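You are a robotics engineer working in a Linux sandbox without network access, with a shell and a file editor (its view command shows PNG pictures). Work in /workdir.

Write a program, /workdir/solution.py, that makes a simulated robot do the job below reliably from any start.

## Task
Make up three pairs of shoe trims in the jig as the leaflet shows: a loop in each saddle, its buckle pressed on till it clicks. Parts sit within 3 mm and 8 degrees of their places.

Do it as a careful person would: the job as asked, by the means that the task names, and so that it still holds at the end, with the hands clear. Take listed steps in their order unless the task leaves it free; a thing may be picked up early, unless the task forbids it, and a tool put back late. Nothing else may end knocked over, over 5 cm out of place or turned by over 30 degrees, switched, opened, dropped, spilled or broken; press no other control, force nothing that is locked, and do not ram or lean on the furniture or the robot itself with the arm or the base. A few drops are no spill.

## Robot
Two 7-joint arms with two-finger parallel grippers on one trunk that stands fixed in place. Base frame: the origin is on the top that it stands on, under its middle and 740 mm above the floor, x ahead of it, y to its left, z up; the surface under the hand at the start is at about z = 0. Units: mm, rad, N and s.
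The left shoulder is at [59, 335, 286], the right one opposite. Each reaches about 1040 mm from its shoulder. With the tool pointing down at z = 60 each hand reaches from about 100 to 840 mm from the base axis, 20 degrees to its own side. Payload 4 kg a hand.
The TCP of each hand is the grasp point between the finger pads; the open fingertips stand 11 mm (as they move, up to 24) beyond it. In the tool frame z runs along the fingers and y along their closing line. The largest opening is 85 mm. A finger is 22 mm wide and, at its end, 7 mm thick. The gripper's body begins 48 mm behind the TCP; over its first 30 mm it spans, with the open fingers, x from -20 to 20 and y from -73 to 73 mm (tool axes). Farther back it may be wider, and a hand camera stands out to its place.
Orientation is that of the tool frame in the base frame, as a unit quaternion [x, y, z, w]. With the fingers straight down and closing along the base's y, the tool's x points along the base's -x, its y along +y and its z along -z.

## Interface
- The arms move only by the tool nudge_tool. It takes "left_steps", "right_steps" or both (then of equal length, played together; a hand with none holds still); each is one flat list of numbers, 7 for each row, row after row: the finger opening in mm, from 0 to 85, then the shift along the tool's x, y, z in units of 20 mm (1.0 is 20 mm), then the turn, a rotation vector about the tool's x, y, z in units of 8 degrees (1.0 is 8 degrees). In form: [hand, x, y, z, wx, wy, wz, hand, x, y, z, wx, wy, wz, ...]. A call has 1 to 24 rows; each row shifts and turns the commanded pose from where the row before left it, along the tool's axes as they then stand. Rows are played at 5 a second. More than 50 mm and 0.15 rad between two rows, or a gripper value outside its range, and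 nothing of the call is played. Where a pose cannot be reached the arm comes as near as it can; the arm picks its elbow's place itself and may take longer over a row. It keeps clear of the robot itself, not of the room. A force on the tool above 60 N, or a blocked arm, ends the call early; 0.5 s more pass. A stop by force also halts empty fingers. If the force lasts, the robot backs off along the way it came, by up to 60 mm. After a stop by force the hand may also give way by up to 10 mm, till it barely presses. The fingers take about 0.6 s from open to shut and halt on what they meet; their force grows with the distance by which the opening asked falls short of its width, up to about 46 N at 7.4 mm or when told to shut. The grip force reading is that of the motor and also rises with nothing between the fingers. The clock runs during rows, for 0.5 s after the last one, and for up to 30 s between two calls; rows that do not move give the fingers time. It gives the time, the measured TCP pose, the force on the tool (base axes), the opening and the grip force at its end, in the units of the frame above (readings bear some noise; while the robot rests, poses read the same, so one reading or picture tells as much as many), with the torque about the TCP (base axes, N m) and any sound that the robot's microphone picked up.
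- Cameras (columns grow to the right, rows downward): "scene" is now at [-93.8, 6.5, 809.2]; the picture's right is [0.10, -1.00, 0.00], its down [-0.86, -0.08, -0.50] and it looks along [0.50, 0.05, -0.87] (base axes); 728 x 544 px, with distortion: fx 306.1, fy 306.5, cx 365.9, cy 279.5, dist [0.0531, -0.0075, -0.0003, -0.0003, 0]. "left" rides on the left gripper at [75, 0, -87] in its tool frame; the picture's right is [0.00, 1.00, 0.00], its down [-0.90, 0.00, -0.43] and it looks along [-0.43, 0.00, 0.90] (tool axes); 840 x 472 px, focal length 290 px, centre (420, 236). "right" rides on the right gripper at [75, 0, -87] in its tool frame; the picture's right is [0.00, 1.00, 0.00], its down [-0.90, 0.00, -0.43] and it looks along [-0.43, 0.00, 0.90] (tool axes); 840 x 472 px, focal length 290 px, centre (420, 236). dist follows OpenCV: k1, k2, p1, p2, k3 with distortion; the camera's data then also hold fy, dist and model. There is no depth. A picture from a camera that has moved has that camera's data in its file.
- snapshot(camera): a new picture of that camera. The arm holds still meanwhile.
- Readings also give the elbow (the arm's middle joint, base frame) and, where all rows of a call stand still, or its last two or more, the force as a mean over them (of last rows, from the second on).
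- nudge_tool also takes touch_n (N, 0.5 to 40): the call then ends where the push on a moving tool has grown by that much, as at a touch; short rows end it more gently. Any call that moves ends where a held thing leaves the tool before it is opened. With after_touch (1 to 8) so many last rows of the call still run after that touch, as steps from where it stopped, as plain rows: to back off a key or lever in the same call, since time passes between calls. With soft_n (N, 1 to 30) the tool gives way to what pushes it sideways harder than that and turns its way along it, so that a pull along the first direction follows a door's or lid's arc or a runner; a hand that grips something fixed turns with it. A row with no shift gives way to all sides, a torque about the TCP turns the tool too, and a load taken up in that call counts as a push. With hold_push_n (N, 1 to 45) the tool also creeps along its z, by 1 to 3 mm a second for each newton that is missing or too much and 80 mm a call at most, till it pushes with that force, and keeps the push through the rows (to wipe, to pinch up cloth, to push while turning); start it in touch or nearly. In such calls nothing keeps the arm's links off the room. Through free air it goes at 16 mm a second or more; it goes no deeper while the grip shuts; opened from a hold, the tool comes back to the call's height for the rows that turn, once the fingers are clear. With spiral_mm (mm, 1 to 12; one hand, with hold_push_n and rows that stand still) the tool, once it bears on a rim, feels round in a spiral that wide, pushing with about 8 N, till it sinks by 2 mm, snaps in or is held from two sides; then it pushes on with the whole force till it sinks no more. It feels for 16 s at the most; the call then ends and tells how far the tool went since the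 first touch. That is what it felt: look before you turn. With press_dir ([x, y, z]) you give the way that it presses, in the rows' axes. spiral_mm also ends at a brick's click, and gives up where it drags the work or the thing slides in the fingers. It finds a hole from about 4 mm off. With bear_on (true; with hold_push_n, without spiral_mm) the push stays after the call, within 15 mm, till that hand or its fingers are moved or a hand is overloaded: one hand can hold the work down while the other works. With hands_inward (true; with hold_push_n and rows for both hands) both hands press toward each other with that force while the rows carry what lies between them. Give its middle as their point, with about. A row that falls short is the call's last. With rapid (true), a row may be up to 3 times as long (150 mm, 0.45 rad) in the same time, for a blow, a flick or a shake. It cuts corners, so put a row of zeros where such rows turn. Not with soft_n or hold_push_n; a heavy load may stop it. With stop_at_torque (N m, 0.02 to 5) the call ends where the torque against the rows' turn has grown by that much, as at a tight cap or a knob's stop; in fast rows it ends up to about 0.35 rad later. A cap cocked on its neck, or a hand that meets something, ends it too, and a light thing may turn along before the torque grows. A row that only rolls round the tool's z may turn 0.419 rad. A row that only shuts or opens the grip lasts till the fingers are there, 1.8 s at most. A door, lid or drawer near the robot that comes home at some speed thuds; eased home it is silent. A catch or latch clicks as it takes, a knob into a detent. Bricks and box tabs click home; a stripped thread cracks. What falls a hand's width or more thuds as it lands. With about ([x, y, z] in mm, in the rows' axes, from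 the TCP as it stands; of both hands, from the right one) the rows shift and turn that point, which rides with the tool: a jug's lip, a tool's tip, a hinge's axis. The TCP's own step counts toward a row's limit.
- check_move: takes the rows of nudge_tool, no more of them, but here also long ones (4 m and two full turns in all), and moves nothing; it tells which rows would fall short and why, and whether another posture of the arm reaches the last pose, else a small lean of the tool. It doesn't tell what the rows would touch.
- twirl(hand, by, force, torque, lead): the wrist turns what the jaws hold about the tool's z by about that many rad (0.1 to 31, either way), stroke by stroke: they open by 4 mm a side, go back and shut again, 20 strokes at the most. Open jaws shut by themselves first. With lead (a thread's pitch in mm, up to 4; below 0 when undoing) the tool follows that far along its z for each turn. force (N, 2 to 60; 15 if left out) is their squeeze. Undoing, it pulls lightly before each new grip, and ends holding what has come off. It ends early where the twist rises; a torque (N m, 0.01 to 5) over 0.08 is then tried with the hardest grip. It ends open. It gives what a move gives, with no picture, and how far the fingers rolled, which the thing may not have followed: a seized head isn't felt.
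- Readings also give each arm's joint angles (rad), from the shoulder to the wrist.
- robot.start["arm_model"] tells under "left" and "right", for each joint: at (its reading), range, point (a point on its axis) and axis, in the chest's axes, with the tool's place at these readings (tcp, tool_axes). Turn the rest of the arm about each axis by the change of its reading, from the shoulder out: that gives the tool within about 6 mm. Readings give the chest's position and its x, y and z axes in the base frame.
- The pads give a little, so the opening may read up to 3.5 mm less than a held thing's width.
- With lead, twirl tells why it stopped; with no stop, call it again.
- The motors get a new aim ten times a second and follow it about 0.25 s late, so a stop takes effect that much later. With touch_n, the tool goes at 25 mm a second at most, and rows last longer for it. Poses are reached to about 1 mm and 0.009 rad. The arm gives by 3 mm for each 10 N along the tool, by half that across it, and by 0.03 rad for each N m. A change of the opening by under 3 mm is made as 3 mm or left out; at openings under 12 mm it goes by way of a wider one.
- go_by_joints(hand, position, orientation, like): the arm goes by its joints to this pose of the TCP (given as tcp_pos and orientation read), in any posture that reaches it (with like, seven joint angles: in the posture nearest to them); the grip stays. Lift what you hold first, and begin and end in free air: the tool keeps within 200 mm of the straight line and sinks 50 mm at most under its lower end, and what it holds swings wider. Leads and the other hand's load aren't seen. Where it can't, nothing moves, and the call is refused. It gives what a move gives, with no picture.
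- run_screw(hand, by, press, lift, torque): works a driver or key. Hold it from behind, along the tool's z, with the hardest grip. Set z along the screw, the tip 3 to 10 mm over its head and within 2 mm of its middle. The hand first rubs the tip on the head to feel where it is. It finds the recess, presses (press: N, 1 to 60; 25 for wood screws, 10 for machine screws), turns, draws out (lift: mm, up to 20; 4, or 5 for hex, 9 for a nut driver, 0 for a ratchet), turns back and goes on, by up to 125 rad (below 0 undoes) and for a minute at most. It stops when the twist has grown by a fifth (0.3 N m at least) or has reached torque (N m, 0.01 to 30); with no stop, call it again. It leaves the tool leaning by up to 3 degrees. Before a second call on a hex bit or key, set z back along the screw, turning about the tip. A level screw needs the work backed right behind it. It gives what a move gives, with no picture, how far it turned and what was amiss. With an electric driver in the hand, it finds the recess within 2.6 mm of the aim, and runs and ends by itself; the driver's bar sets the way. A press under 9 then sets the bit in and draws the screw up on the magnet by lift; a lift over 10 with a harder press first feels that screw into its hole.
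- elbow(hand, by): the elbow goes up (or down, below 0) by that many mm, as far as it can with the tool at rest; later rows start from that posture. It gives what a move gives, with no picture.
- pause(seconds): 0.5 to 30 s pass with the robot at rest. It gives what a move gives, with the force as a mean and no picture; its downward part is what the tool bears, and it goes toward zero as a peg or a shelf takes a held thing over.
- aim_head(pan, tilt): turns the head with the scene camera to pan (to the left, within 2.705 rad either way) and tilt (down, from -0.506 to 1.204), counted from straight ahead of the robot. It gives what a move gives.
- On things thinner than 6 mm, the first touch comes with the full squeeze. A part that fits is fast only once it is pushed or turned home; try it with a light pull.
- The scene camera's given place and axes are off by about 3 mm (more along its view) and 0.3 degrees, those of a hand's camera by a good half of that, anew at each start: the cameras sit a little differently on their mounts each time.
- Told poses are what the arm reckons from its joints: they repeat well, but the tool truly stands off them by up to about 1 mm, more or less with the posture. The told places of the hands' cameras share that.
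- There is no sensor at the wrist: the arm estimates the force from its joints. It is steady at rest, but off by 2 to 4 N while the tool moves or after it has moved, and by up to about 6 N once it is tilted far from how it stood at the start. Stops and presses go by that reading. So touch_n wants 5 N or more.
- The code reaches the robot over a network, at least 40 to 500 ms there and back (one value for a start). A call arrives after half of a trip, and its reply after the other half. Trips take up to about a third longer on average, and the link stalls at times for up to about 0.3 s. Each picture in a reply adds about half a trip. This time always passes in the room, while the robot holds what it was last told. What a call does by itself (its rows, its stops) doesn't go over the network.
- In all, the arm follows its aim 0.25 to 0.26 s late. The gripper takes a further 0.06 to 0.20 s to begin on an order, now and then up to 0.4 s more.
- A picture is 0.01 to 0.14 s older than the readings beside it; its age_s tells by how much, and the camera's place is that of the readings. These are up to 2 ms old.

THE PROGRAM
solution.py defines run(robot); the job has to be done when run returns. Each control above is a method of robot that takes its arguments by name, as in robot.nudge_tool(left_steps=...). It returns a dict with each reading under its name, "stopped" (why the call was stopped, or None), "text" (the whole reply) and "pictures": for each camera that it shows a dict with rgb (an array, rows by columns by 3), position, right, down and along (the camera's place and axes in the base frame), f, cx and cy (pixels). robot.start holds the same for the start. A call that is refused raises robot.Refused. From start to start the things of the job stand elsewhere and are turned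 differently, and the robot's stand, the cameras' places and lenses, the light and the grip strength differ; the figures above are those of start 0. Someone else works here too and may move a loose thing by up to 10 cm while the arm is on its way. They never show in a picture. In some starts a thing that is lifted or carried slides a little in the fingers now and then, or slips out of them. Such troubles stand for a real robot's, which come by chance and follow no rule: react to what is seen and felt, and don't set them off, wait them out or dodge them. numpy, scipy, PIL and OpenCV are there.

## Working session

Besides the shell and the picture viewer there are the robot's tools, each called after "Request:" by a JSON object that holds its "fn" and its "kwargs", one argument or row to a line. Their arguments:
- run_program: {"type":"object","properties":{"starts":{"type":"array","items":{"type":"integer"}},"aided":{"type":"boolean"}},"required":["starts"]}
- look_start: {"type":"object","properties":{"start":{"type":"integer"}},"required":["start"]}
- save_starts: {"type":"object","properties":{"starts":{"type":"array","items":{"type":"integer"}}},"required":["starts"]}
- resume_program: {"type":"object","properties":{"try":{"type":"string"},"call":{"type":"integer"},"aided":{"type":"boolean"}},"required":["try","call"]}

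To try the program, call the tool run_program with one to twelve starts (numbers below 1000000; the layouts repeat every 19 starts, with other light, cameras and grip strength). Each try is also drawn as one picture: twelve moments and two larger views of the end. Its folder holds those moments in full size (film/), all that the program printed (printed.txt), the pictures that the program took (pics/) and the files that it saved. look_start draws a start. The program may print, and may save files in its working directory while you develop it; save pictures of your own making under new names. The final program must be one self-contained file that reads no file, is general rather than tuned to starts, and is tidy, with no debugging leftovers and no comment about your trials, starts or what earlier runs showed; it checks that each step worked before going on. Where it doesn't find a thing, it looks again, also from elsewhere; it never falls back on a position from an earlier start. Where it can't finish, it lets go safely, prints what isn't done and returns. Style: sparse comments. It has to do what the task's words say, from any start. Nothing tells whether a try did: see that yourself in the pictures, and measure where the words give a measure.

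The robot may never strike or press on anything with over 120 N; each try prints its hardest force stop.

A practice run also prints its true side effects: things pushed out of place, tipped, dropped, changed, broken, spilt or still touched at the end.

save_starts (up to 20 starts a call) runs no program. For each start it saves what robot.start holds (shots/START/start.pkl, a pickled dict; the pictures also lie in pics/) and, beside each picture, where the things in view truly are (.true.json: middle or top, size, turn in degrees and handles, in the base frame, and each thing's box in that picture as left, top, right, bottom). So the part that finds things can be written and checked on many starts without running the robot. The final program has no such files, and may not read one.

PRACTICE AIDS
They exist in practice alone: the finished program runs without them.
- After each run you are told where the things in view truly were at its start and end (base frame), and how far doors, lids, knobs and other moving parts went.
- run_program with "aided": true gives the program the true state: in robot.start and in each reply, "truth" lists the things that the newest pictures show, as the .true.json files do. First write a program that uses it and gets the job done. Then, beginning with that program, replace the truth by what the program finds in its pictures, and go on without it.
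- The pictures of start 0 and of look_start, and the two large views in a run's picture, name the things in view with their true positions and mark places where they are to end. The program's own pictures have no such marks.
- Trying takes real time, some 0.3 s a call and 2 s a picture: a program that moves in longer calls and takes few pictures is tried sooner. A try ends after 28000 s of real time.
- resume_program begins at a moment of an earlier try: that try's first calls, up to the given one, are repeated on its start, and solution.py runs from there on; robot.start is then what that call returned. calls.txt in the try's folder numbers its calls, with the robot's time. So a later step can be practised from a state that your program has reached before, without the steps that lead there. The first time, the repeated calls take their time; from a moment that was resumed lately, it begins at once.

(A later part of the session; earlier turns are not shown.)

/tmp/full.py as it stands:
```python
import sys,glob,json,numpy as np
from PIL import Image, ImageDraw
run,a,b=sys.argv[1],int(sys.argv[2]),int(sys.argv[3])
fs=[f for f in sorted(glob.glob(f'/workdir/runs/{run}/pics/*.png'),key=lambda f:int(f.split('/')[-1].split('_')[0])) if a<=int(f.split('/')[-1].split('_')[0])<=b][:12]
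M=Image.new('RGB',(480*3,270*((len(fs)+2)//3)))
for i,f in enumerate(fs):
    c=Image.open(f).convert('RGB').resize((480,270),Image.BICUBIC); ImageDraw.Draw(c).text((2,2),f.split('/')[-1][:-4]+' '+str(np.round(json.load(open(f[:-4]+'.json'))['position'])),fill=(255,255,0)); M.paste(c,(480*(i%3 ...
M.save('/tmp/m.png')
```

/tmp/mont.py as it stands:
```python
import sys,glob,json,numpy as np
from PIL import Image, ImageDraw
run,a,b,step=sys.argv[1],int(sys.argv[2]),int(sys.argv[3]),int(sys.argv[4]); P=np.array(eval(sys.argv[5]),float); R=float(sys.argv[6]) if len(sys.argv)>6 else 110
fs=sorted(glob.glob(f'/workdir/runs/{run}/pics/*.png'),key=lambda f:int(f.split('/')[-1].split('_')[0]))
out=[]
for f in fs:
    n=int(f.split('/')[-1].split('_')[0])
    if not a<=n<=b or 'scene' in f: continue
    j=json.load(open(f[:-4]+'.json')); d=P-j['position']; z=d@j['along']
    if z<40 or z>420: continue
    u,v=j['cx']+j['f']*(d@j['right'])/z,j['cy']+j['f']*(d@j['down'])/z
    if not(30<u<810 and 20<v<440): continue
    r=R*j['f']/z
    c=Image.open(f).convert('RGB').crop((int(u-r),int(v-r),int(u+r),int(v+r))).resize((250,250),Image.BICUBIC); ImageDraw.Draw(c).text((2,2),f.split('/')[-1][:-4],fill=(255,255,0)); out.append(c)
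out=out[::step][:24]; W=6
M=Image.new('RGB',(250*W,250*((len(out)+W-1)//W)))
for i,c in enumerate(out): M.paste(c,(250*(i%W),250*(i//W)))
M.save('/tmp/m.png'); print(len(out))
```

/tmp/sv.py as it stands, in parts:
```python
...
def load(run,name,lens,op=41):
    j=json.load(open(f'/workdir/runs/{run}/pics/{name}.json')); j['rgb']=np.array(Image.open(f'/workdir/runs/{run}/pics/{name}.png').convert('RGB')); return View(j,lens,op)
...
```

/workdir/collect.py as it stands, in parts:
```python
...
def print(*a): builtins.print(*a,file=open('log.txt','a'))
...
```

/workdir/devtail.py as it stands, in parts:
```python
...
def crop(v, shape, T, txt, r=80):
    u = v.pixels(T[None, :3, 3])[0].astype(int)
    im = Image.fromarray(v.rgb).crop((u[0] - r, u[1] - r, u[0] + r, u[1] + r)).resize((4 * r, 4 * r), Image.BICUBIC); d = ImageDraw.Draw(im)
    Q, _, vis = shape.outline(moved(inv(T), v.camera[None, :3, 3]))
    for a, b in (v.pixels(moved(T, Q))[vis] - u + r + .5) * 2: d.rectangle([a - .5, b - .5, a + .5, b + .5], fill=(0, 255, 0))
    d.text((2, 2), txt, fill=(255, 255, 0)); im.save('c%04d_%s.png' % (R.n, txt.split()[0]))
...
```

```bash
cd /workdir && sed -n 1231,1719p solution.py
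```

```text
class Stuck(Exception):
    pass


class Job:
    def __init__(self, robot):
        self.robot = robot
        self.arms = [Arm(robot, 'left'), Arm(robot, 'right')]
        self.active, self.room = None, None
        self.failures, self.misses, self.doubts, self.unseen, self.snapped = [], [], [], [], set()
        self.surveys, self.stale = 0, True

    # ---- getting about

    def clear(self, arm):
        points = np.concatenate([hand_points(arm.opening), arm.load])
        return lambda tools: gap(self.room.ceiling, moved(tools, points)) > 0

    def reach(self, arm, tools, cost):
        """Go to the cheapest of these tool poses that can be reached."""
        q, costs = arm.postures(tools)
        costs = costs + .5 * arm.travel(q) + np.where(self.clear(arm)(tools), cost, np.inf)[:, None]
        for _ in range(8):
            i, j = np.unravel_index(costs.argmin(), costs.shape)
            if costs[i, j] == np.inf:
                break
            if arm.swing(q[i, j], self.clear(arm)):
                return True
            costs = costs + 3 * np.exp(-norm(q - q[i, j]) ** 2)
        return False

    def park(self, arm):
        places = pose(grid((210, 300), (590 * arm.side,), (300,)))
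        tools = places[:, None] @ spin(Z, np.arange(0, 360, 30) * DEG) @ DOWN
        return self.reach(arm, tools.reshape(-1, 4, 4), 0)

    def use(self, arm):
        if arm is not self.active:
            self.park(next(other for other in self.arms if other is not arm))
            self.room.jig = self.room.jig if arm.jig is None else arm.jig
        self.active = arm
        return arm

    def nearer(self, point):
        return self.arms[0 if point[1] > self.room.jig[1, 3] / 2 else 1]

    # ---- looking

    def look(self, arm, target, distance, seen=(), twist=0, facing=Z):
        """A picture of the target, from a direction unlike those of the views already seen. None if there is no way."""
        g = grid(np.array([0, 14, 28, 40]) * DEG, np.arange(0, 360, 30) * DEG, np.arange(0, 360, 30) * DEG, (1, 1.3))
        g = g[(g[:, 0] > 0) | (g[:, 1] == 0)]
        directions = spin(Z, g[:, 1]) @ spin(Y, np.pi - g[:, 0]) @ spin(Z, g[:, 2])
        rays = pose(target) @ directions @ pose(-Z * distance * g[:, 3:])
        tools = rays @ spin(X, -14 * DEG) @ inv(CAMERA)
        cost = .7 * lean(tools) + g[:, 0] + 5 * (g[:, 3] - 1) + 6 * np.maximum(0, .7 - abs(rays[:, :3, 2] @ facing))
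        for view in seen:
            apart = np.arccos(np.clip(rays[:, :3, 2] @ unit(target - view.camera[:3, 3]), -1, 1))
            cost += 4 * np.exp(-apart / (20 * DEG)) + twist * np.maximum(0, rays[:, :3, 0] @ view.camera[:3, 0]) ** 2
        sight = target + (rays[:, None, :3, 3] - target) * np.linspace(.3, 1, 15)[:, None]
        cost[gap(self.room.ceiling, sight + 45 * Z) < 0] = np.inf
        return arm.view() if self.reach(self.use(arm), tools, cost) else None

    def looks(self, arm, target, distance, count, seen=(), **wishes):
        views = list(seen)
        for _ in range(count):
            view = self.look(arm, target, distance, views, **wishes)
            views += [view] if view else []
        return views

    def scene(self, pan=None):
        if pan is not None:
            self.robot.aim_head(pan=pan, tilt=1.05)
        view = View(self.robot.snapshot(camera='scene')['pictures']['scene'], Lens())
        view.lens.learn_table([view])
        return view

    def find_jig(self):
        for pan in (None, 0, .5, -.5):
            scene = self.scene(pan)
            (score, jig), = spot_fixture(JIG, [scene], (60, 600, -650, 650), 2, np.arange(-45, 46, 3) * DEG)
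            if score > .36:
                self.room = Room(scene, jig)
                # The white arms look like leaflets, so look again with them out of the way.
                if all([self.park(arm) for arm in self.arms]):
                    self.room.find_walls(self.scene(0))
                return
        raise Stuck('the jig was not found')

    def calibrate(self, arm):
        """Learn how the hand's camera sits, from views of the jig."""
        views, jig = [], self.room.jig
        for count in (4, 2, 2):
            views = self.looks(arm, jig[:3, 3] + 25 * Z, 210, count, views, twist=2)
            if len(views) < 3:
                continue
            arm.lens.offset = np.eye(4)
            yaws = yaw(jig) + np.arange(-4, 5) * DEG
            found, score = calibrate(arm.lens, views, spot_fixture(JIG, views, around(jig, 150), 1.5, yaws)[0][1])
            if score > .5:
                self.room.jig = arm.jig = found
                return views
        raise Stuck(f'the {arm.name} hand camera could not make out the jig')

    def survey(self):
        """Look over the table round the jig and note all that lies there. Each round looks from other places."""
        middle = int(self.room.jig[1, 3])
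        shift, height = ((0, 320), (60, 270), (-70, 270))[self.surveys % 3]
        area, views = (20, 580, max(middle - 560, -800), min(middle + 560, 800)), []
        spots = grid((150, 380), middle + shift + np.arange(-400, 401, 200), (10,))
        for arm in sorted(self.arms, key=lambda arm: arm is not self.active):
            own = self.calibrate(arm) if arm.jig is None else []
            todo = [spot for spot in spots if self.nearer(spot) is arm]
            while todo:
                todo.sort(key=lambda spot: -norm(spot - arm.tool[:3, 3]))
                own += self.looks(arm, todo.pop(), height, 1)
            for trace in self.room.traces[-1:]:
                own += self.looks(arm, trace.pose[:3, 3] * [1, 1, 0], 230, 2 * (self.nearer(trace.pose[:3, 3]) is arm))
            if arm.lens.table is None:
                arm.lens.learn_table(own)
            views += own
        self.room.find_rests(views, area)
        self.room.find_parts(views, area)
        self.room.find_clutter(views, area)
        self.surveys, self.stale = self.surveys + 1, False

    def inspect(self, arm, item):
        """Look at the part closely until its pose is certain. False if it isn't there."""
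        shape, views, seen = item.shape, [], Item(item.shape, item.colour, item.pose, 0)
        for count in (2, 3, 4):
            face = seen.pose[:3, 2]
            views = [view for view in views if abs(unit((view.camera - seen.pose)[:3, 3]) @ face) > .3]
            views = self.looks(arm, item.pose[:3, 3], 185, count - len(views), views, facing=face)
            if len(views) > 1:
                seen.pose, seen.score = fit_part(shape, item.colour, views, item.pose)
                if self.room.trust(seen) < .3 or (seen.score > shape.sure and (shape is LOOP or seen.pose[2, 2] > .99)):
                    break
        if self.room.trust(seen) < .72 or self.room.phantom(seen):
            self.doubts.append(item)
            self.room.loose.remove(item)
            self.stale |= item.score > .72 * shape.sure
            return False
        self.room.jig = adjusted(arm.jig, views)
        self.room.follow_rests(views, item)
        item.pose, item.score = seen.pose, seen.score
        self.room.settle(item, views)
        return True

    def unmoved(self, arm, item):
        """A last look before gripping. If it misses a part twice in the same place, the view is to blame."""
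        T, score = best_fit(item.shape, item.colour, [arm.view()], item.pose @ NUDGES, (((4, 3, 2, 2), 1),), PLANAR)
        if score > .35 * min(item.score, item.shape.sure) and item.distance(T) < 3.5:
            return True
        self.unseen.append(item.pose)
        return any(item.distance(T) < 5 for T in self.unseen[:-1])

    def sits(self, item, saddle, views=()):
        """Whether the part is seen to be in its place."""
        for count in (max(0, 2 - len(views)), 1, 1):
            views = self.looks(self.active, self.room.seat(item.shape, saddle)[:3, 3], 185, count, views)
            if len(views) > 1:
                self.room.jig = adjusted(self.active.jig, views)
                starts = self.room.seat(item.shape, saddle) @ NUDGES
                item.pose, score = best_fit(item.shape, item.colour, views, starts, POLISH, LEVEL)
                if score > .55 * item.shape.sure and self.room.in_place(item, saddle):
                    return True
        self.stale = True
        return False

    def confirm(self, shape, saddle, views=()):
        """Whether that part of the trim is still there. If not, it has to be found and seated again."""
        item = self.room.seated.get((shape, saddle))
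        if item and (shape is BUCKLE or not self.room.covered(saddle)) and not self.sits(item, saddle, views):
            del self.room.seated[shape, saddle]
        return (shape, saddle) in self.room.seated

    def audit(self):
        middle = self.room.jig[:3, 3]
        views = self.looks(self.nearer(middle), middle + 30 * Z, 200, 3, twist=2)
        for shape, saddle in itertools.product((BUCKLE, LOOP), range(len(SADDLES))):
            self.confirm(shape, saddle, best_views(views, self.room.seat(shape, saddle)))

    def held(self, arm, item, grip):
        """Look at the part in the hand. Gives the view and the grip as seen, which is None if the hand is empty."""
        view, shape, stages = arm.view(), item.shape, (((6, 4, 3), 6), ((3, 2, 2), 1))
        if not arm.holding:
            return view, None
        if arm.width < 20 or (shape is BUCKLE and lean(grip) > 45 * DEG):
            return view, grip
        if shape is BUCKLE:
            # One view hardly tells a buckle's depth, and so near the fingertips it can only slide along its length.
            starts = arm.tool @ inv(grip) @ pose(grid((0, 3, -3, 7, -7), (0,), (0,)))
            T, score = best_fit(shape, item.colour, [view], starts, stages, PLANAR)
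            return view, inv(T) @ arm.tool if score > .3 * shape.sure else grip
        slides = pose(grid((0, 4, -4, 9, -9), (0,), (0, 4, -4)))[:, None] @ spin(Y, np.array([0, 12, -12]) * DEG)
        starts = arm.tool @ pose(Z * 22) @ slides.reshape(-1, 4, 4) @ pose(Z * -22) @ inv(grip)
        shape = shape.squeezed(abs(grip[:2, 1]).argmax(), arm.width)
        kept, kept_score = best_fit(shape, item.colour, [view], starts[:1], (((3, 2, 2), 1),), PLANAR)
        T, score = best_fit(shape, item.colour, [view], starts, stages, PINCHED if abs(grip[1, 1]) > .99 else FREE)
        return view, inv(T if score > max(1.03 * kept_score, .4 * shape.sure) else kept) @ arm.tool

    # ---- handling

    def planner(self, item, saddle):
        return Planner(self.room, self.arms, item, saddle, self.failures)

    def fail(self, arm, tool):
        self.failures.append((arm.name, tool))
        return False

    def withdraw(self, arm):
        points = np.concatenate([hand_points(arm.opening), arm.load])
        return arm.slide(self.room.hover(arm.aim, points, upward(arm.aim)), step=12)

    def release(self, arm, opening):
        arm.grip(min(85, opening))
        arm.load, arm.aim = arm.load[:0], arm.tool
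        self.withdraw(arm)

    def descend(self, arm, tool, beyond=0):
        """Lower the hand to this pose, or a little beyond, until it touches. Gives its height above the pose."""
        arm.slide(pose(upward(tool) * 16) @ tool, step=10, touch_n=15)
        arm.slide(pose(upward(tool) * -beyond) @ tool, step=2, touch_n=6)
        return arm.tool[2, 3] - tool[2, 3]

    def shove(self, arm, item, saddle):
        """Push a part that can't be gripped to where there is room for the fingers."""
        plan = self.planner(item, saddle).shove(arm)
        if plan:
            start, end, q = plan
            self.use(arm).grip(0)
            if arm.swing(q, self.clear(arm)) and arm.can_slide(start):
                if self.descend(arm, start) < 2 and arm.can_slide(end):
                    arm.slide(end, step=8, touch_n=12)
                    item.pose = pose((arm.tool - start)[:3, 3]) @ item.pose
                    self.room.trace(item, item.pose)
                    arm.slide(pose(-5 * unit((end - start)[:3, 3])) @ arm.aim)
                self.withdraw(arm)
            self.fail(arm, start)
        return plan

    def pick(self, item, saddle):
        """Take the part up. Gives (arm, grip, width), or something false."""
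        def plan(arms):
            return self.planner(item, saddle).grasp(arms, lambda arm: .3 * (arm is not self.active))

        arm = (plan(self.arms) or [self.nearer(item.pose[:3, 3])])[0]
        for turn in range(3):
            if not self.inspect(arm, item):
                return None
            chosen = (turn > 0 and plan([arm])) or (turn < 2 and plan(self.arms))
            if not chosen or chosen[0] is arm:
                break
            arm = chosen[0]
        if not chosen or sum(item.distance(T) < 25 for T in self.misses) % 3 == 2:
            self.misses.append(item.pose)
            if any(self.shove(other, item, saddle) for other in sorted(self.arms, key=lambda other: other is not arm)):
                return None
        if not chosen:
            self.doubts.append(item)
            return None
        _, grip, width, opening, q = chosen
        tool = item.pose @ grip
        self.use(arm).grip(opening)
        if not arm.swing(q, self.clear(arm)) or not arm.can_slide(tool):
            return self.fail(arm, tool)
        if not self.unmoved(arm, item):
            return None
        self.room.trace(item, tool)
        if self.descend(arm, tool) < 3:
            grip = inv(item.pose) @ arm.tool
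            squeeze = width if width < 22 else 12 if item.shape is BUCKLE else 6 if width < 40 else 9
            arm.grip(width - squeeze)
            if arm.holding and arm.width < width + 3 and (width < 22 or arm.width > width - 8):
                arm.load = moved(inv(grip), item.shape.box)
                self.withdraw(arm)
                if arm.holding:
                    return arm, grip, width
        self.release(arm, opening)
        self.misses.append(item.pose)
        return self.fail(arm, tool)

    def lay_aside(self, arm, item, grip, width, saddle):
        """Put the part on bare table, to be taken again in a better way."""
        planner = self.planner(item, saddle)
        for _ in range(5):
            cost, tool, q, place = planner.staging(arm, grip, width, slack=5)
            if cost == np.inf or not arm.holding:
                break
            if arm.swing(q, self.clear(arm)) and arm.can_slide(tool):
                if self.descend(arm, tool, 3) < 8 and arm.holding:
                    item.pose = place
                    return self.release(arm, width + 12)
                self.withdraw(arm)
            self.fail(arm, tool)
        self.put_back(arm, item, grip, width)

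    def put_back(self, arm, item, grip, width):
        tool = item.pose @ grip
        above = self.room.hover(tool, np.concatenate([hand_points(arm.opening), arm.load]), upward(tool))
        if not arm.holding:
            arm.load, self.stale = arm.load[:0], True
        elif self.reach(arm, above[None], 0):
            self.descend(arm, tool, 3)
            self.release(arm, width + 8)
        else:
            self.put_down(arm)
        self.fail(arm, tool)

    def put_down(self, arm):
        """Set what the hand holds on whatever is under it."""
        arm.slide(pose(-Z * moved(arm.tool, arm.load)[:, 2].min()) @ arm.aim, step=5, touch_n=6)
        self.release(arm, arm.width + 12)
        self.stale = True

    def aim(self, arm, item, grip, saddle):
        """From above the saddle: the grip as it now is, and the tool pose that seats the part."""
        view, grip = self.held(arm, item, grip)
        if grip is None:
            return None, None
        self.room.jig = adjusted(arm.jig, [view])
        tools = self.room.seat(item.shape, saddle) @ HALF_TURN @ grip
        return grip, tools[(tools[:, :3, 0] @ arm.tool[:3, 0]).argmax()]

    def insert(self, arm, shape, saddle, tool):
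        """Lower the held part into its place. A buckle whose prongs stay on top of the loop feels for the slots."""
        arm.sounds.clear()
        height = self.descend(arm, tool, 3)
        if shape is LOOP or not arm.holding:
            return height < 2.5 and arm.holding
        if not -2 < height < 6:
            return False
        arm.push(10, rows=4)
        if arm.holding and arm.tool[2, 3] - tool[2, 3] > 2.3:
            arm.push(10, rows=3, spiral_mm=3.5)
        if arm.clicked():
            self.snapped.add(saddle)
        return True

    def deliver(self, arm, item, grip, width, saddle):
        """Put the held part into its saddle if the grip allows that, else on the table. True in the first case."""
        planner = self.planner(item, saddle)
        taken, grip = grip, self.held(arm, item, grip)[1]

        def good():
            # One view can't tell how a buckle that has slid now sits in the fingers.
            return (width == ACROSS and planner.suits(arm, grip)
                    and (item.shape is LOOP or norm(inv(grip)[:3, 3] - inv(taken)[:3, 3]) < 2.2))

        for offset in SEARCH:
            if not good():
                break
            (q,), (cost,) = planner.seating(arm, grip[None])
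            if not arm.swing(q[cost.argmin()], self.clear(arm)):
                grip = grip if arm.holding else None
                self.fail(arm, arm.tool_at(q[cost.argmin()]))
                continue
            grip, tool = self.aim(arm, item, grip, saddle)
            if not good():
                break
            if not arm.can_slide(tool):
                self.fail(arm, tool)
            elif self.insert(arm, item.shape, saddle, pose(turned(self.room.jig, offset)) @ tool):
                self.release(arm, 40)
                return True
            else:
                self.withdraw(arm)
        if arm.holding and grip is not None:
            self.lay_aside(arm, item, grip, width, saddle)
        else:
            arm.load, self.stale = arm.load[:0], True
        return False

    def press(self, saddle):
        """Press the buckle with both fingertips, harder and harder. True if it clicks."""
        for arm in sorted(self.arms, key=lambda arm: arm is not self.active):
            self.use(arm).grip(PRESS_OPENING)
            tools = self.room.seat(BUCKLE, saddle) @ PRESSES
            q, cost = posture(arm, tools, self.room.hover(tools, hand_points(PRESS_OPENING), Z))
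            for i in np.argsort(cost + 20 * lean(tools))[:min(4, np.isfinite(cost).sum())]:
                if arm.swing(q[i], self.clear(arm)) and arm.can_slide(tools[i]):
                    arm.sounds.clear()
                    self.descend(arm, tools[i], 3)
                    for force in (14, 22, 30, 38, 45):
                        if not arm.clicked() and abs(arm.tool[2, 3] - tools[i, 2, 3]) < 5:
                            arm.push(force)
                    arm.push(2)
                    self.withdraw(arm)
                    if arm.clicked():
                        self.snapped.add(saddle)
                    return arm.clicked()
        return False

    # ---- the whole

    def doubted(self, item):
        return sum(other.shape is item.shape and item.distance(other.pose) < 20 for other in self.doubts)

    def choose(self, shape, colour):
        """The most promising loose part of this kind; one that lies on the jig comes first."""
        def promise(item):
            on_jig = item.score > .8 * shape.sure and item.distance(self.room.jig) < 115
            return min(item.score / shape.sure, 1) + .002 * item.pose[2, 3] - .2 * self.doubted(item) + .4 * on_jig

        for _ in range(3):
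            if self.stale:
                self.survey()
                if self.room.traces and self.room.traces[-1].distance(self.room.jig) < 200:
                    self.audit()
            items = [item for item in self.room.loose
                     if item.shape is shape and item.colour == colour and promise(item) > .2]
            if items:
                return max(items, key=promise)
            self.stale = True
        return None

    def attempt(self, item, saddle):
        """One try at getting the part into its place."""
        if not self.room.in_place(item, saddle) or (item.shape is BUCKLE and saddle not in self.snapped):
            taken = self.pick(item, saddle)
            if not taken:
                return False
            delivered = self.deliver(taken[0], item, *taken[1:], saddle)
            self.room.trace(item, taken[0].tool)
            if not delivered:
                return False
        return self.sits(item, saddle) and (item.shape is LOOP or saddle in self.snapped or self.press(saddle))

    def clear_away(self, item):
        """Take a part off the jig, where it hinders another."""
        saddle = (self.room.waiting(item.shape, item.colour) or [0])[0]
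        taken = self.pick(item, saddle)
        if taken:
            self.lay_aside(taken[0], item, *taken[1:], saddle)
            self.room.trace(item, taken[0].tool)

    def fill(self, shape, saddle):
        room = self.room
        for _ in range(14):
            item = self.choose(shape, WANTED[shape][saddle % 3])
            if item is None or (shape is BUCKLE and not self.confirm(LOOP, saddle)):
                return
            hindrances = [other for other in room.loose
                          if other is not item and room.in_the_way(other, shape, saddle) and self.doubted(other) < 3]
            known = len(room.traces)
            if hindrances:
                self.clear_away(hindrances[0])
            elif min(self.planner(item, saddle).at_best.values()) == np.inf:
                return
            elif self.attempt(item, saddle):
                room.loose.remove(item)
                room.seated[shape, saddle] = item
                del room.traces[known:]
                self.failures.clear()
                return

    def missing(self, shapes=(LOOP, BUCKLE)):
        seated = self.room.seated if self.room else {}
        return [key for key in itertools.product(shapes, range(len(SADDLES))) if key not in seated]

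    def work(self):
        self.find_jig()
        for shapes in ((LOOP,), (LOOP, BUCKLE)):
            for _ in range(3):
                for shape, saddle in self.missing(shapes):
                    if shape is LOOP or (LOOP, saddle) in self.room.seated:
                        self.fill(shape, saddle)
                self.audit()
                if not self.missing(shapes):
                    break

    def finish(self):
        for arm in self.arms if self.room else ():
            if len(arm.load):
                self.put_down(arm)
            self.park(arm)


def run(robot):
    job = Job(robot)
    for step in (job.work, job.finish):
        try:
            step()
        except Exception as trouble:
            print(f'Had to stop: {trouble!r}')
    for shape, saddle in job.missing():
        print(f'Not done: the {WANTED[shape][saddle % 3]} {shape.name} of the {("far", "near")[saddle // 3]} row.')
    if not job.missing():
        print('All six trims are made up.')
```

```bash
cd /workdir && for r in 043_start206 044_start214 044_start216 044_start215 044_start209; do echo $r $(ls runs/$r/pics/*scene.png | sed 's/.*\///;s/_scene.png//' | sort -n | tr '\n' ' '); done; for d in runs/043_* runs/044_*; do echo $d $(ls $d/pics/*scene.png | wc -l) $(ls $d/pics/*.png | wc -l); done
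```

```text
043_start206 000 001 007
044_start214 000 001 008
044_start216 000 001 006
044_start215 000 001 006
044_start209 000 001 007
runs/043_start204 3 147
runs/043_start205 3 127
runs/043_start206 3 208
runs/043_start207 3 136
runs/043_start208 3 130
runs/043_start210 3 138
runs/043_start222 3 146
runs/044_start209 3 129
runs/044_start211 3 131
runs/044_start212 3 133
runs/044_start213 3 141
runs/044_start214 3 174
runs/044_start215 3 136
runs/044_start216 3 169
```

```bash
cd /workdir && cat > /tmp/surv.py <<'E'
import glob,json,numpy as np
runs=sorted(glob.glob('/workdir/runs/043_*')+glob.glob('/workdir/runs/044_*'))
def num(f): return int(f.split('/')[-1].split('_')[0])
for r in runs:
    fs=sorted([f for f in glob.glob(r+'/pics/*.json') if 'scene' not in f],key=num)
    hi=[num(f) for f in fs if json.load(open(f))['position'][2]>235]
    groups=[]
    for n in hi:
        if groups and n-groups[-1][-1]<14: groups[-1].append(n)
        else: groups.append([n])
    print(r[-12:],[(g[0],g[-1],len(g)) for g in groups if len(g)>=5])
E
python3 /tmp/surv.py
```

```text
043_start204 [(367, 387, 10)]
043_start205 [(0, 32, 9)]
043_start206 [(22, 57, 11), (84, 110, 10), (214, 238, 10), (510, 535, 10)]
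043_start207 [(21, 34, 6)]
043_start208 [(20, 32, 6)]
043_start210 [(0, 35, 9)]
043_start222 [(44, 56, 6)]
044_start209 [(21, 34, 6)]
044_start211 [(43, 56, 6)]
044_start212 [(22, 35, 6)]
044_start213 [(20, 33, 6)]
044_start214 [(47, 60, 6), (539, 564, 10)]
044_start215 [(0, 28, 7)]
044_start216 [(0, 32, 9)]
```

```bash
cd /workdir && python3 /tmp/full.py 043_start206 470 545 && cp /tmp/m.png /tmp/m1.png; python3 /tmp/full.py 044_start214 500 545 && cp /tmp/m.png /tmp/m2.png; python3 /tmp/full.py 043_start204 335 372 && cp /tmp/m.png /tmp/m3.png
```

```text
(no output)
```

View /tmp/m1.png

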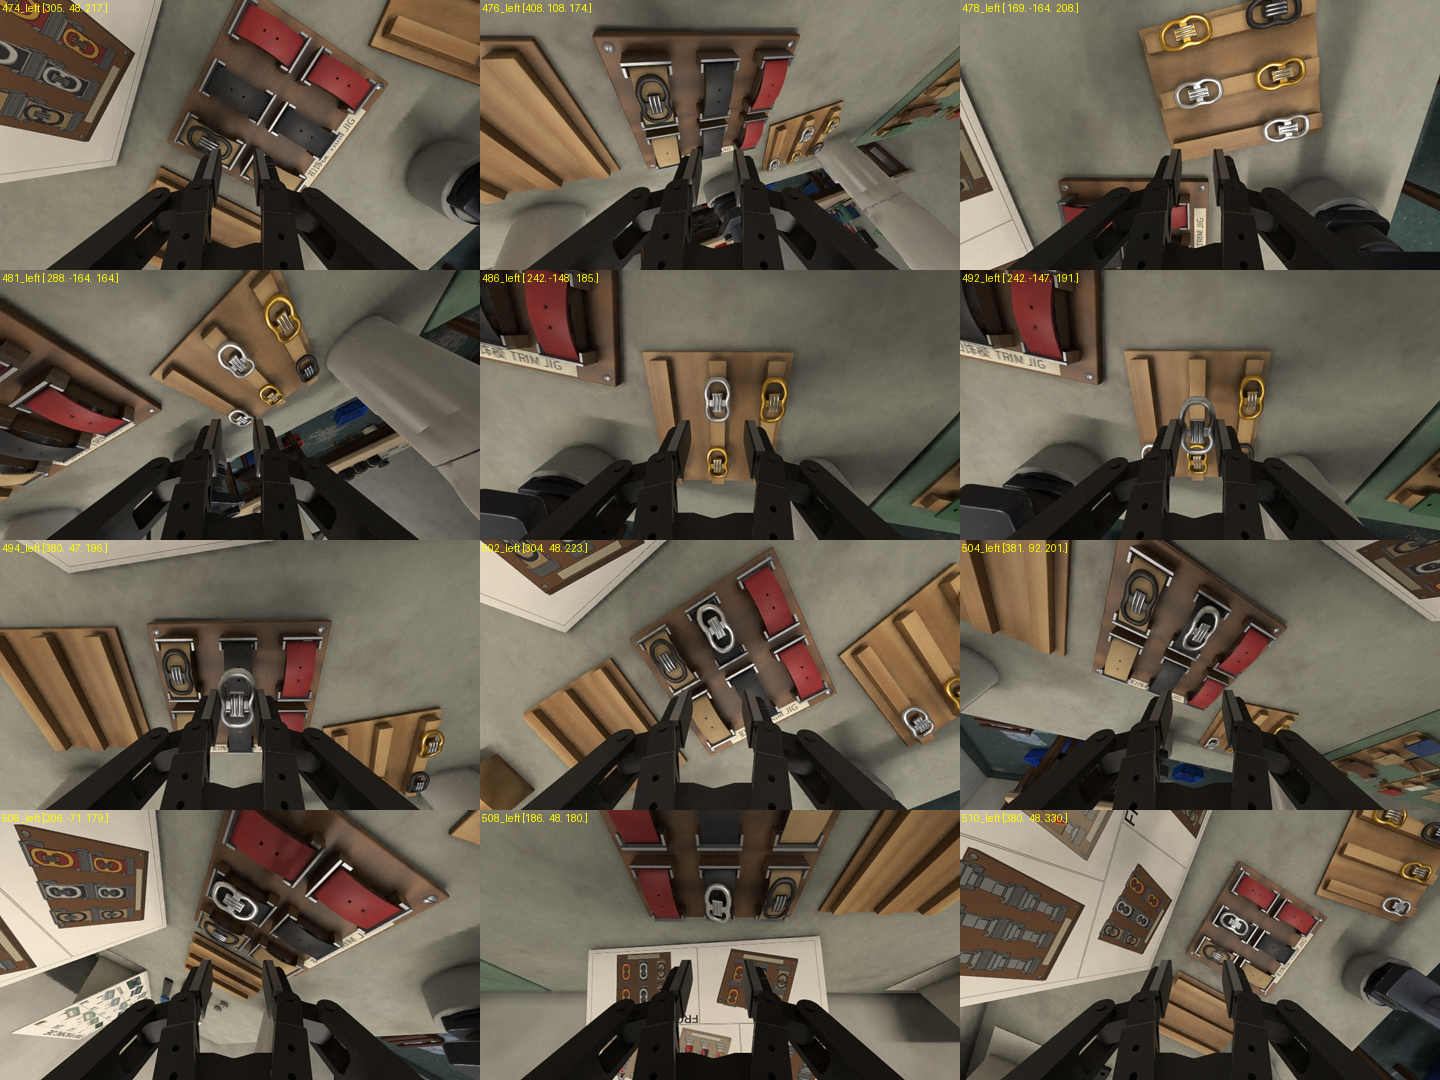

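View /tmp/m2.png

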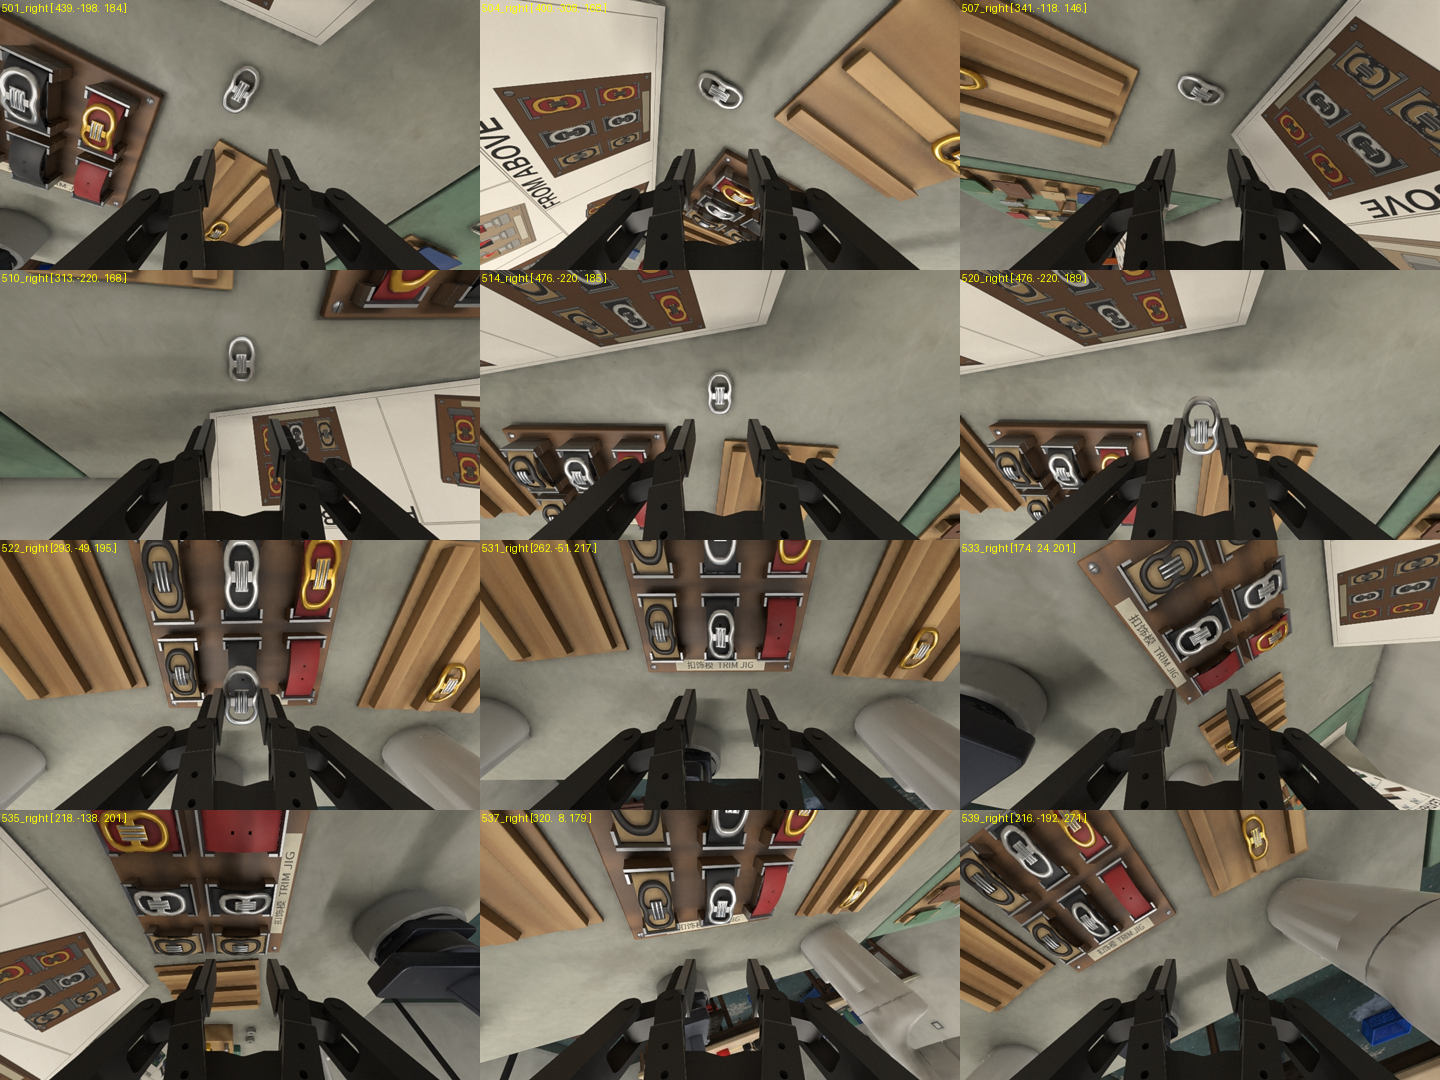

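View /tmp/m3.png

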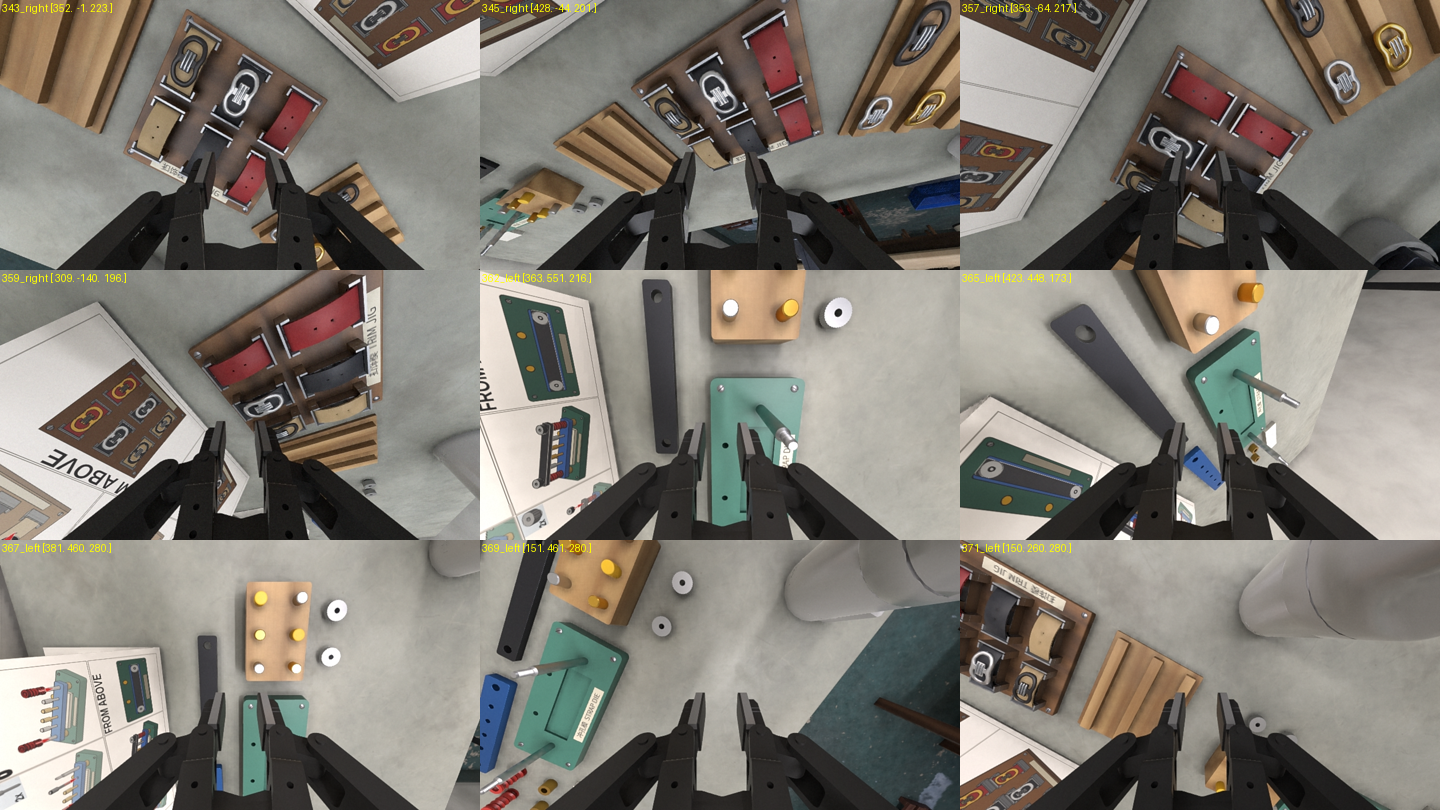

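```bash
cd /workdir && python3 /tmp/mont.py 044_start214 520 640 1 "[217,-50,38]" 55 && cp /tmp/m.png /tmp/m1.png; python3 /tmp/mont.py 043_start206 494 620 1 "[305,50,38]" 55 && cp /tmp/m.png /tmp/m2.png; sed -n 478,560p runs/044_start214/calls.txt | awk '{printf "%s:%s ", $1, substr($4,1,5)}'
```

```text
24
24
478:go_by 479:snaps 480:go_by 481:snaps 482:go_by 483:snaps 484:go_by 485:snaps 486:go_by 487:snaps 488:go_by 489:snaps 490:go_by 491:snaps 492:go_by 493:snaps 494:go_by 495:snaps 496:go_by 497:snaps 498:go_by 499:go_by 500:snaps 501:go_by 502:snaps 503:go_by 504:snaps 505:go_by 506:snaps 507:go_by 508:go_by 509:snaps 510:go_by 511:snaps 512:go_by 513:go_by 514:snaps 515:go_by 516:snaps 517:go_by 518:snaps 519:go_by 520:snaps 521:go_by 522:snaps 523:go_by 524:snaps 525:go_by 526:snaps 527:nudge 528:go_by 529:check 530:snaps 531:nudge 532:nudge 533:nudge 534:nudge 535:snaps 536:go_by 537:snaps 538:check 539:nudge 540:nudge 541:nudge 542:nudge 543:nudge 544:nudge 545:go_by 546:snaps 547:go_by 548:snaps 549:nudge 550:go_by 551:check 552:nudge 553:nudge 554:nudge 555:nudge 556:nudge 557:nudge 558:nudge 559:go_by 560:snaps 
```

View /tmp/m1.png

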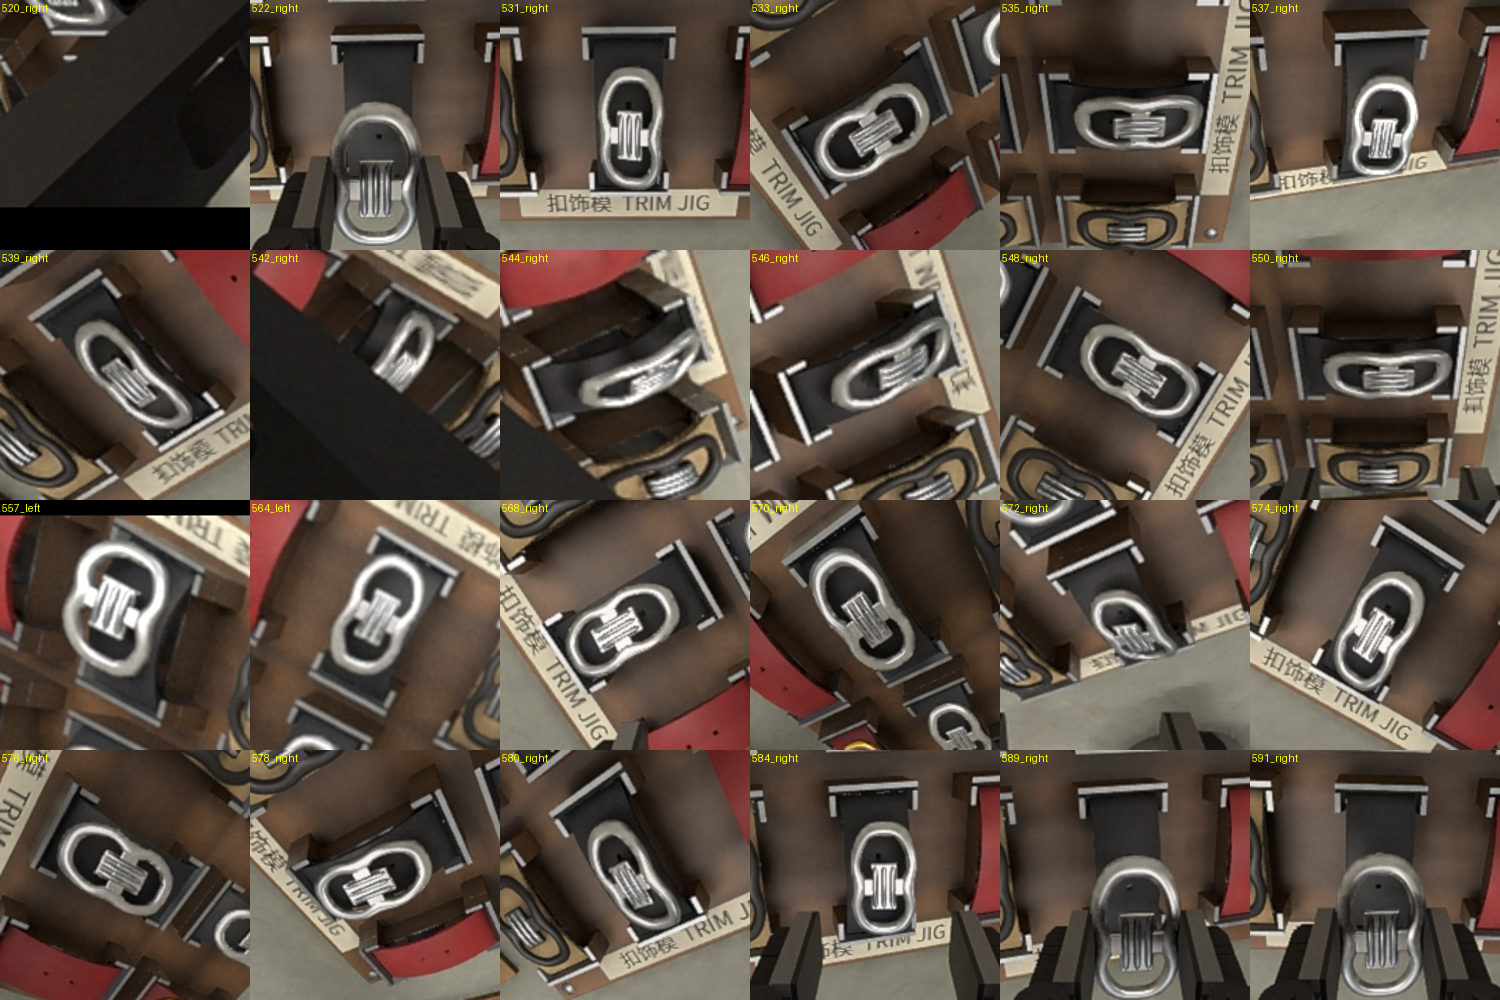

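View /tmp/m2.png

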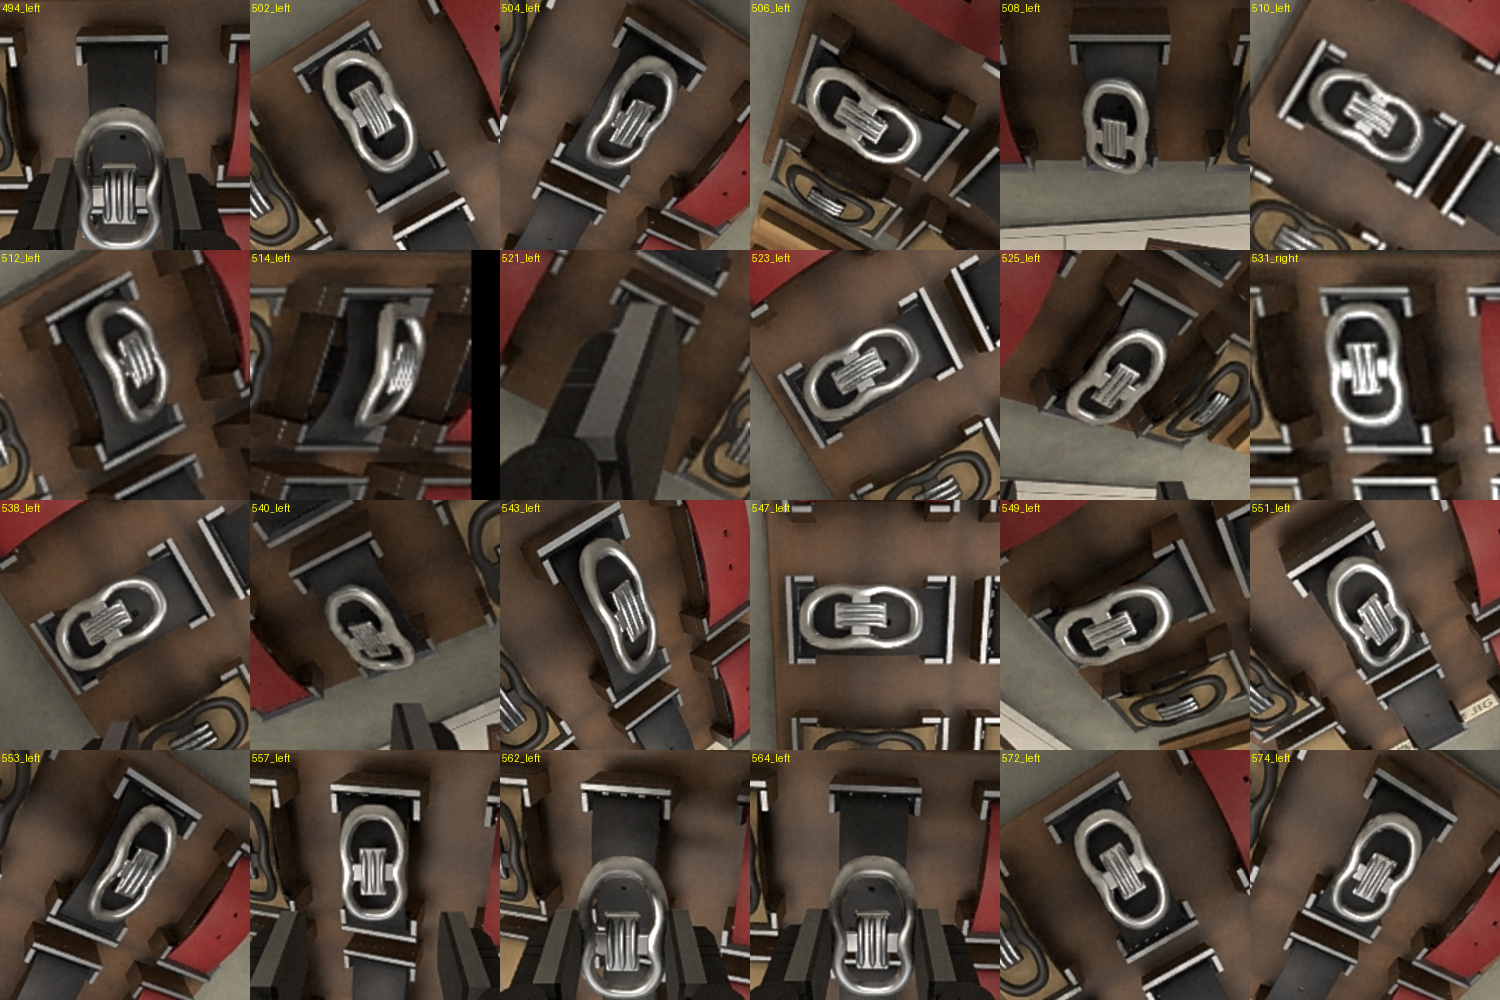

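```bash
cd /workdir && python3 - <<'E'
from PIL import Image, ImageDraw
fs=['043_start206/pics/492_left','043_start206/pics/494_left','043_start206/pics/562_left','043_start206/pics/564_left','044_start214/pics/520_right','044_start214/pics/522_right','044_start214/pics/589_right','044_start214/pics/591_right']
M=Image.new('RGB',(4*390,2*450))
for i,f in enumerate(fs):
    c=Image.open('runs/'+f+'.png').convert('RGB').crop((355,200,485,350)).resize((390,450),Image.BICUBIC)
    d=ImageDraw.Draw(c); d.text((2,2),f,fill=(255,255,0))
    for y in range(0,450,60): d.line([(0,y),(15,y)],fill=(0,255,0)); d.line([(375,y),(390,y)],fill=(0,255,0))
    M.paste(c,(390*(i%4),450*(i//4)))
M.save('/tmp/m.png')
E
```

```text
(no output)
```

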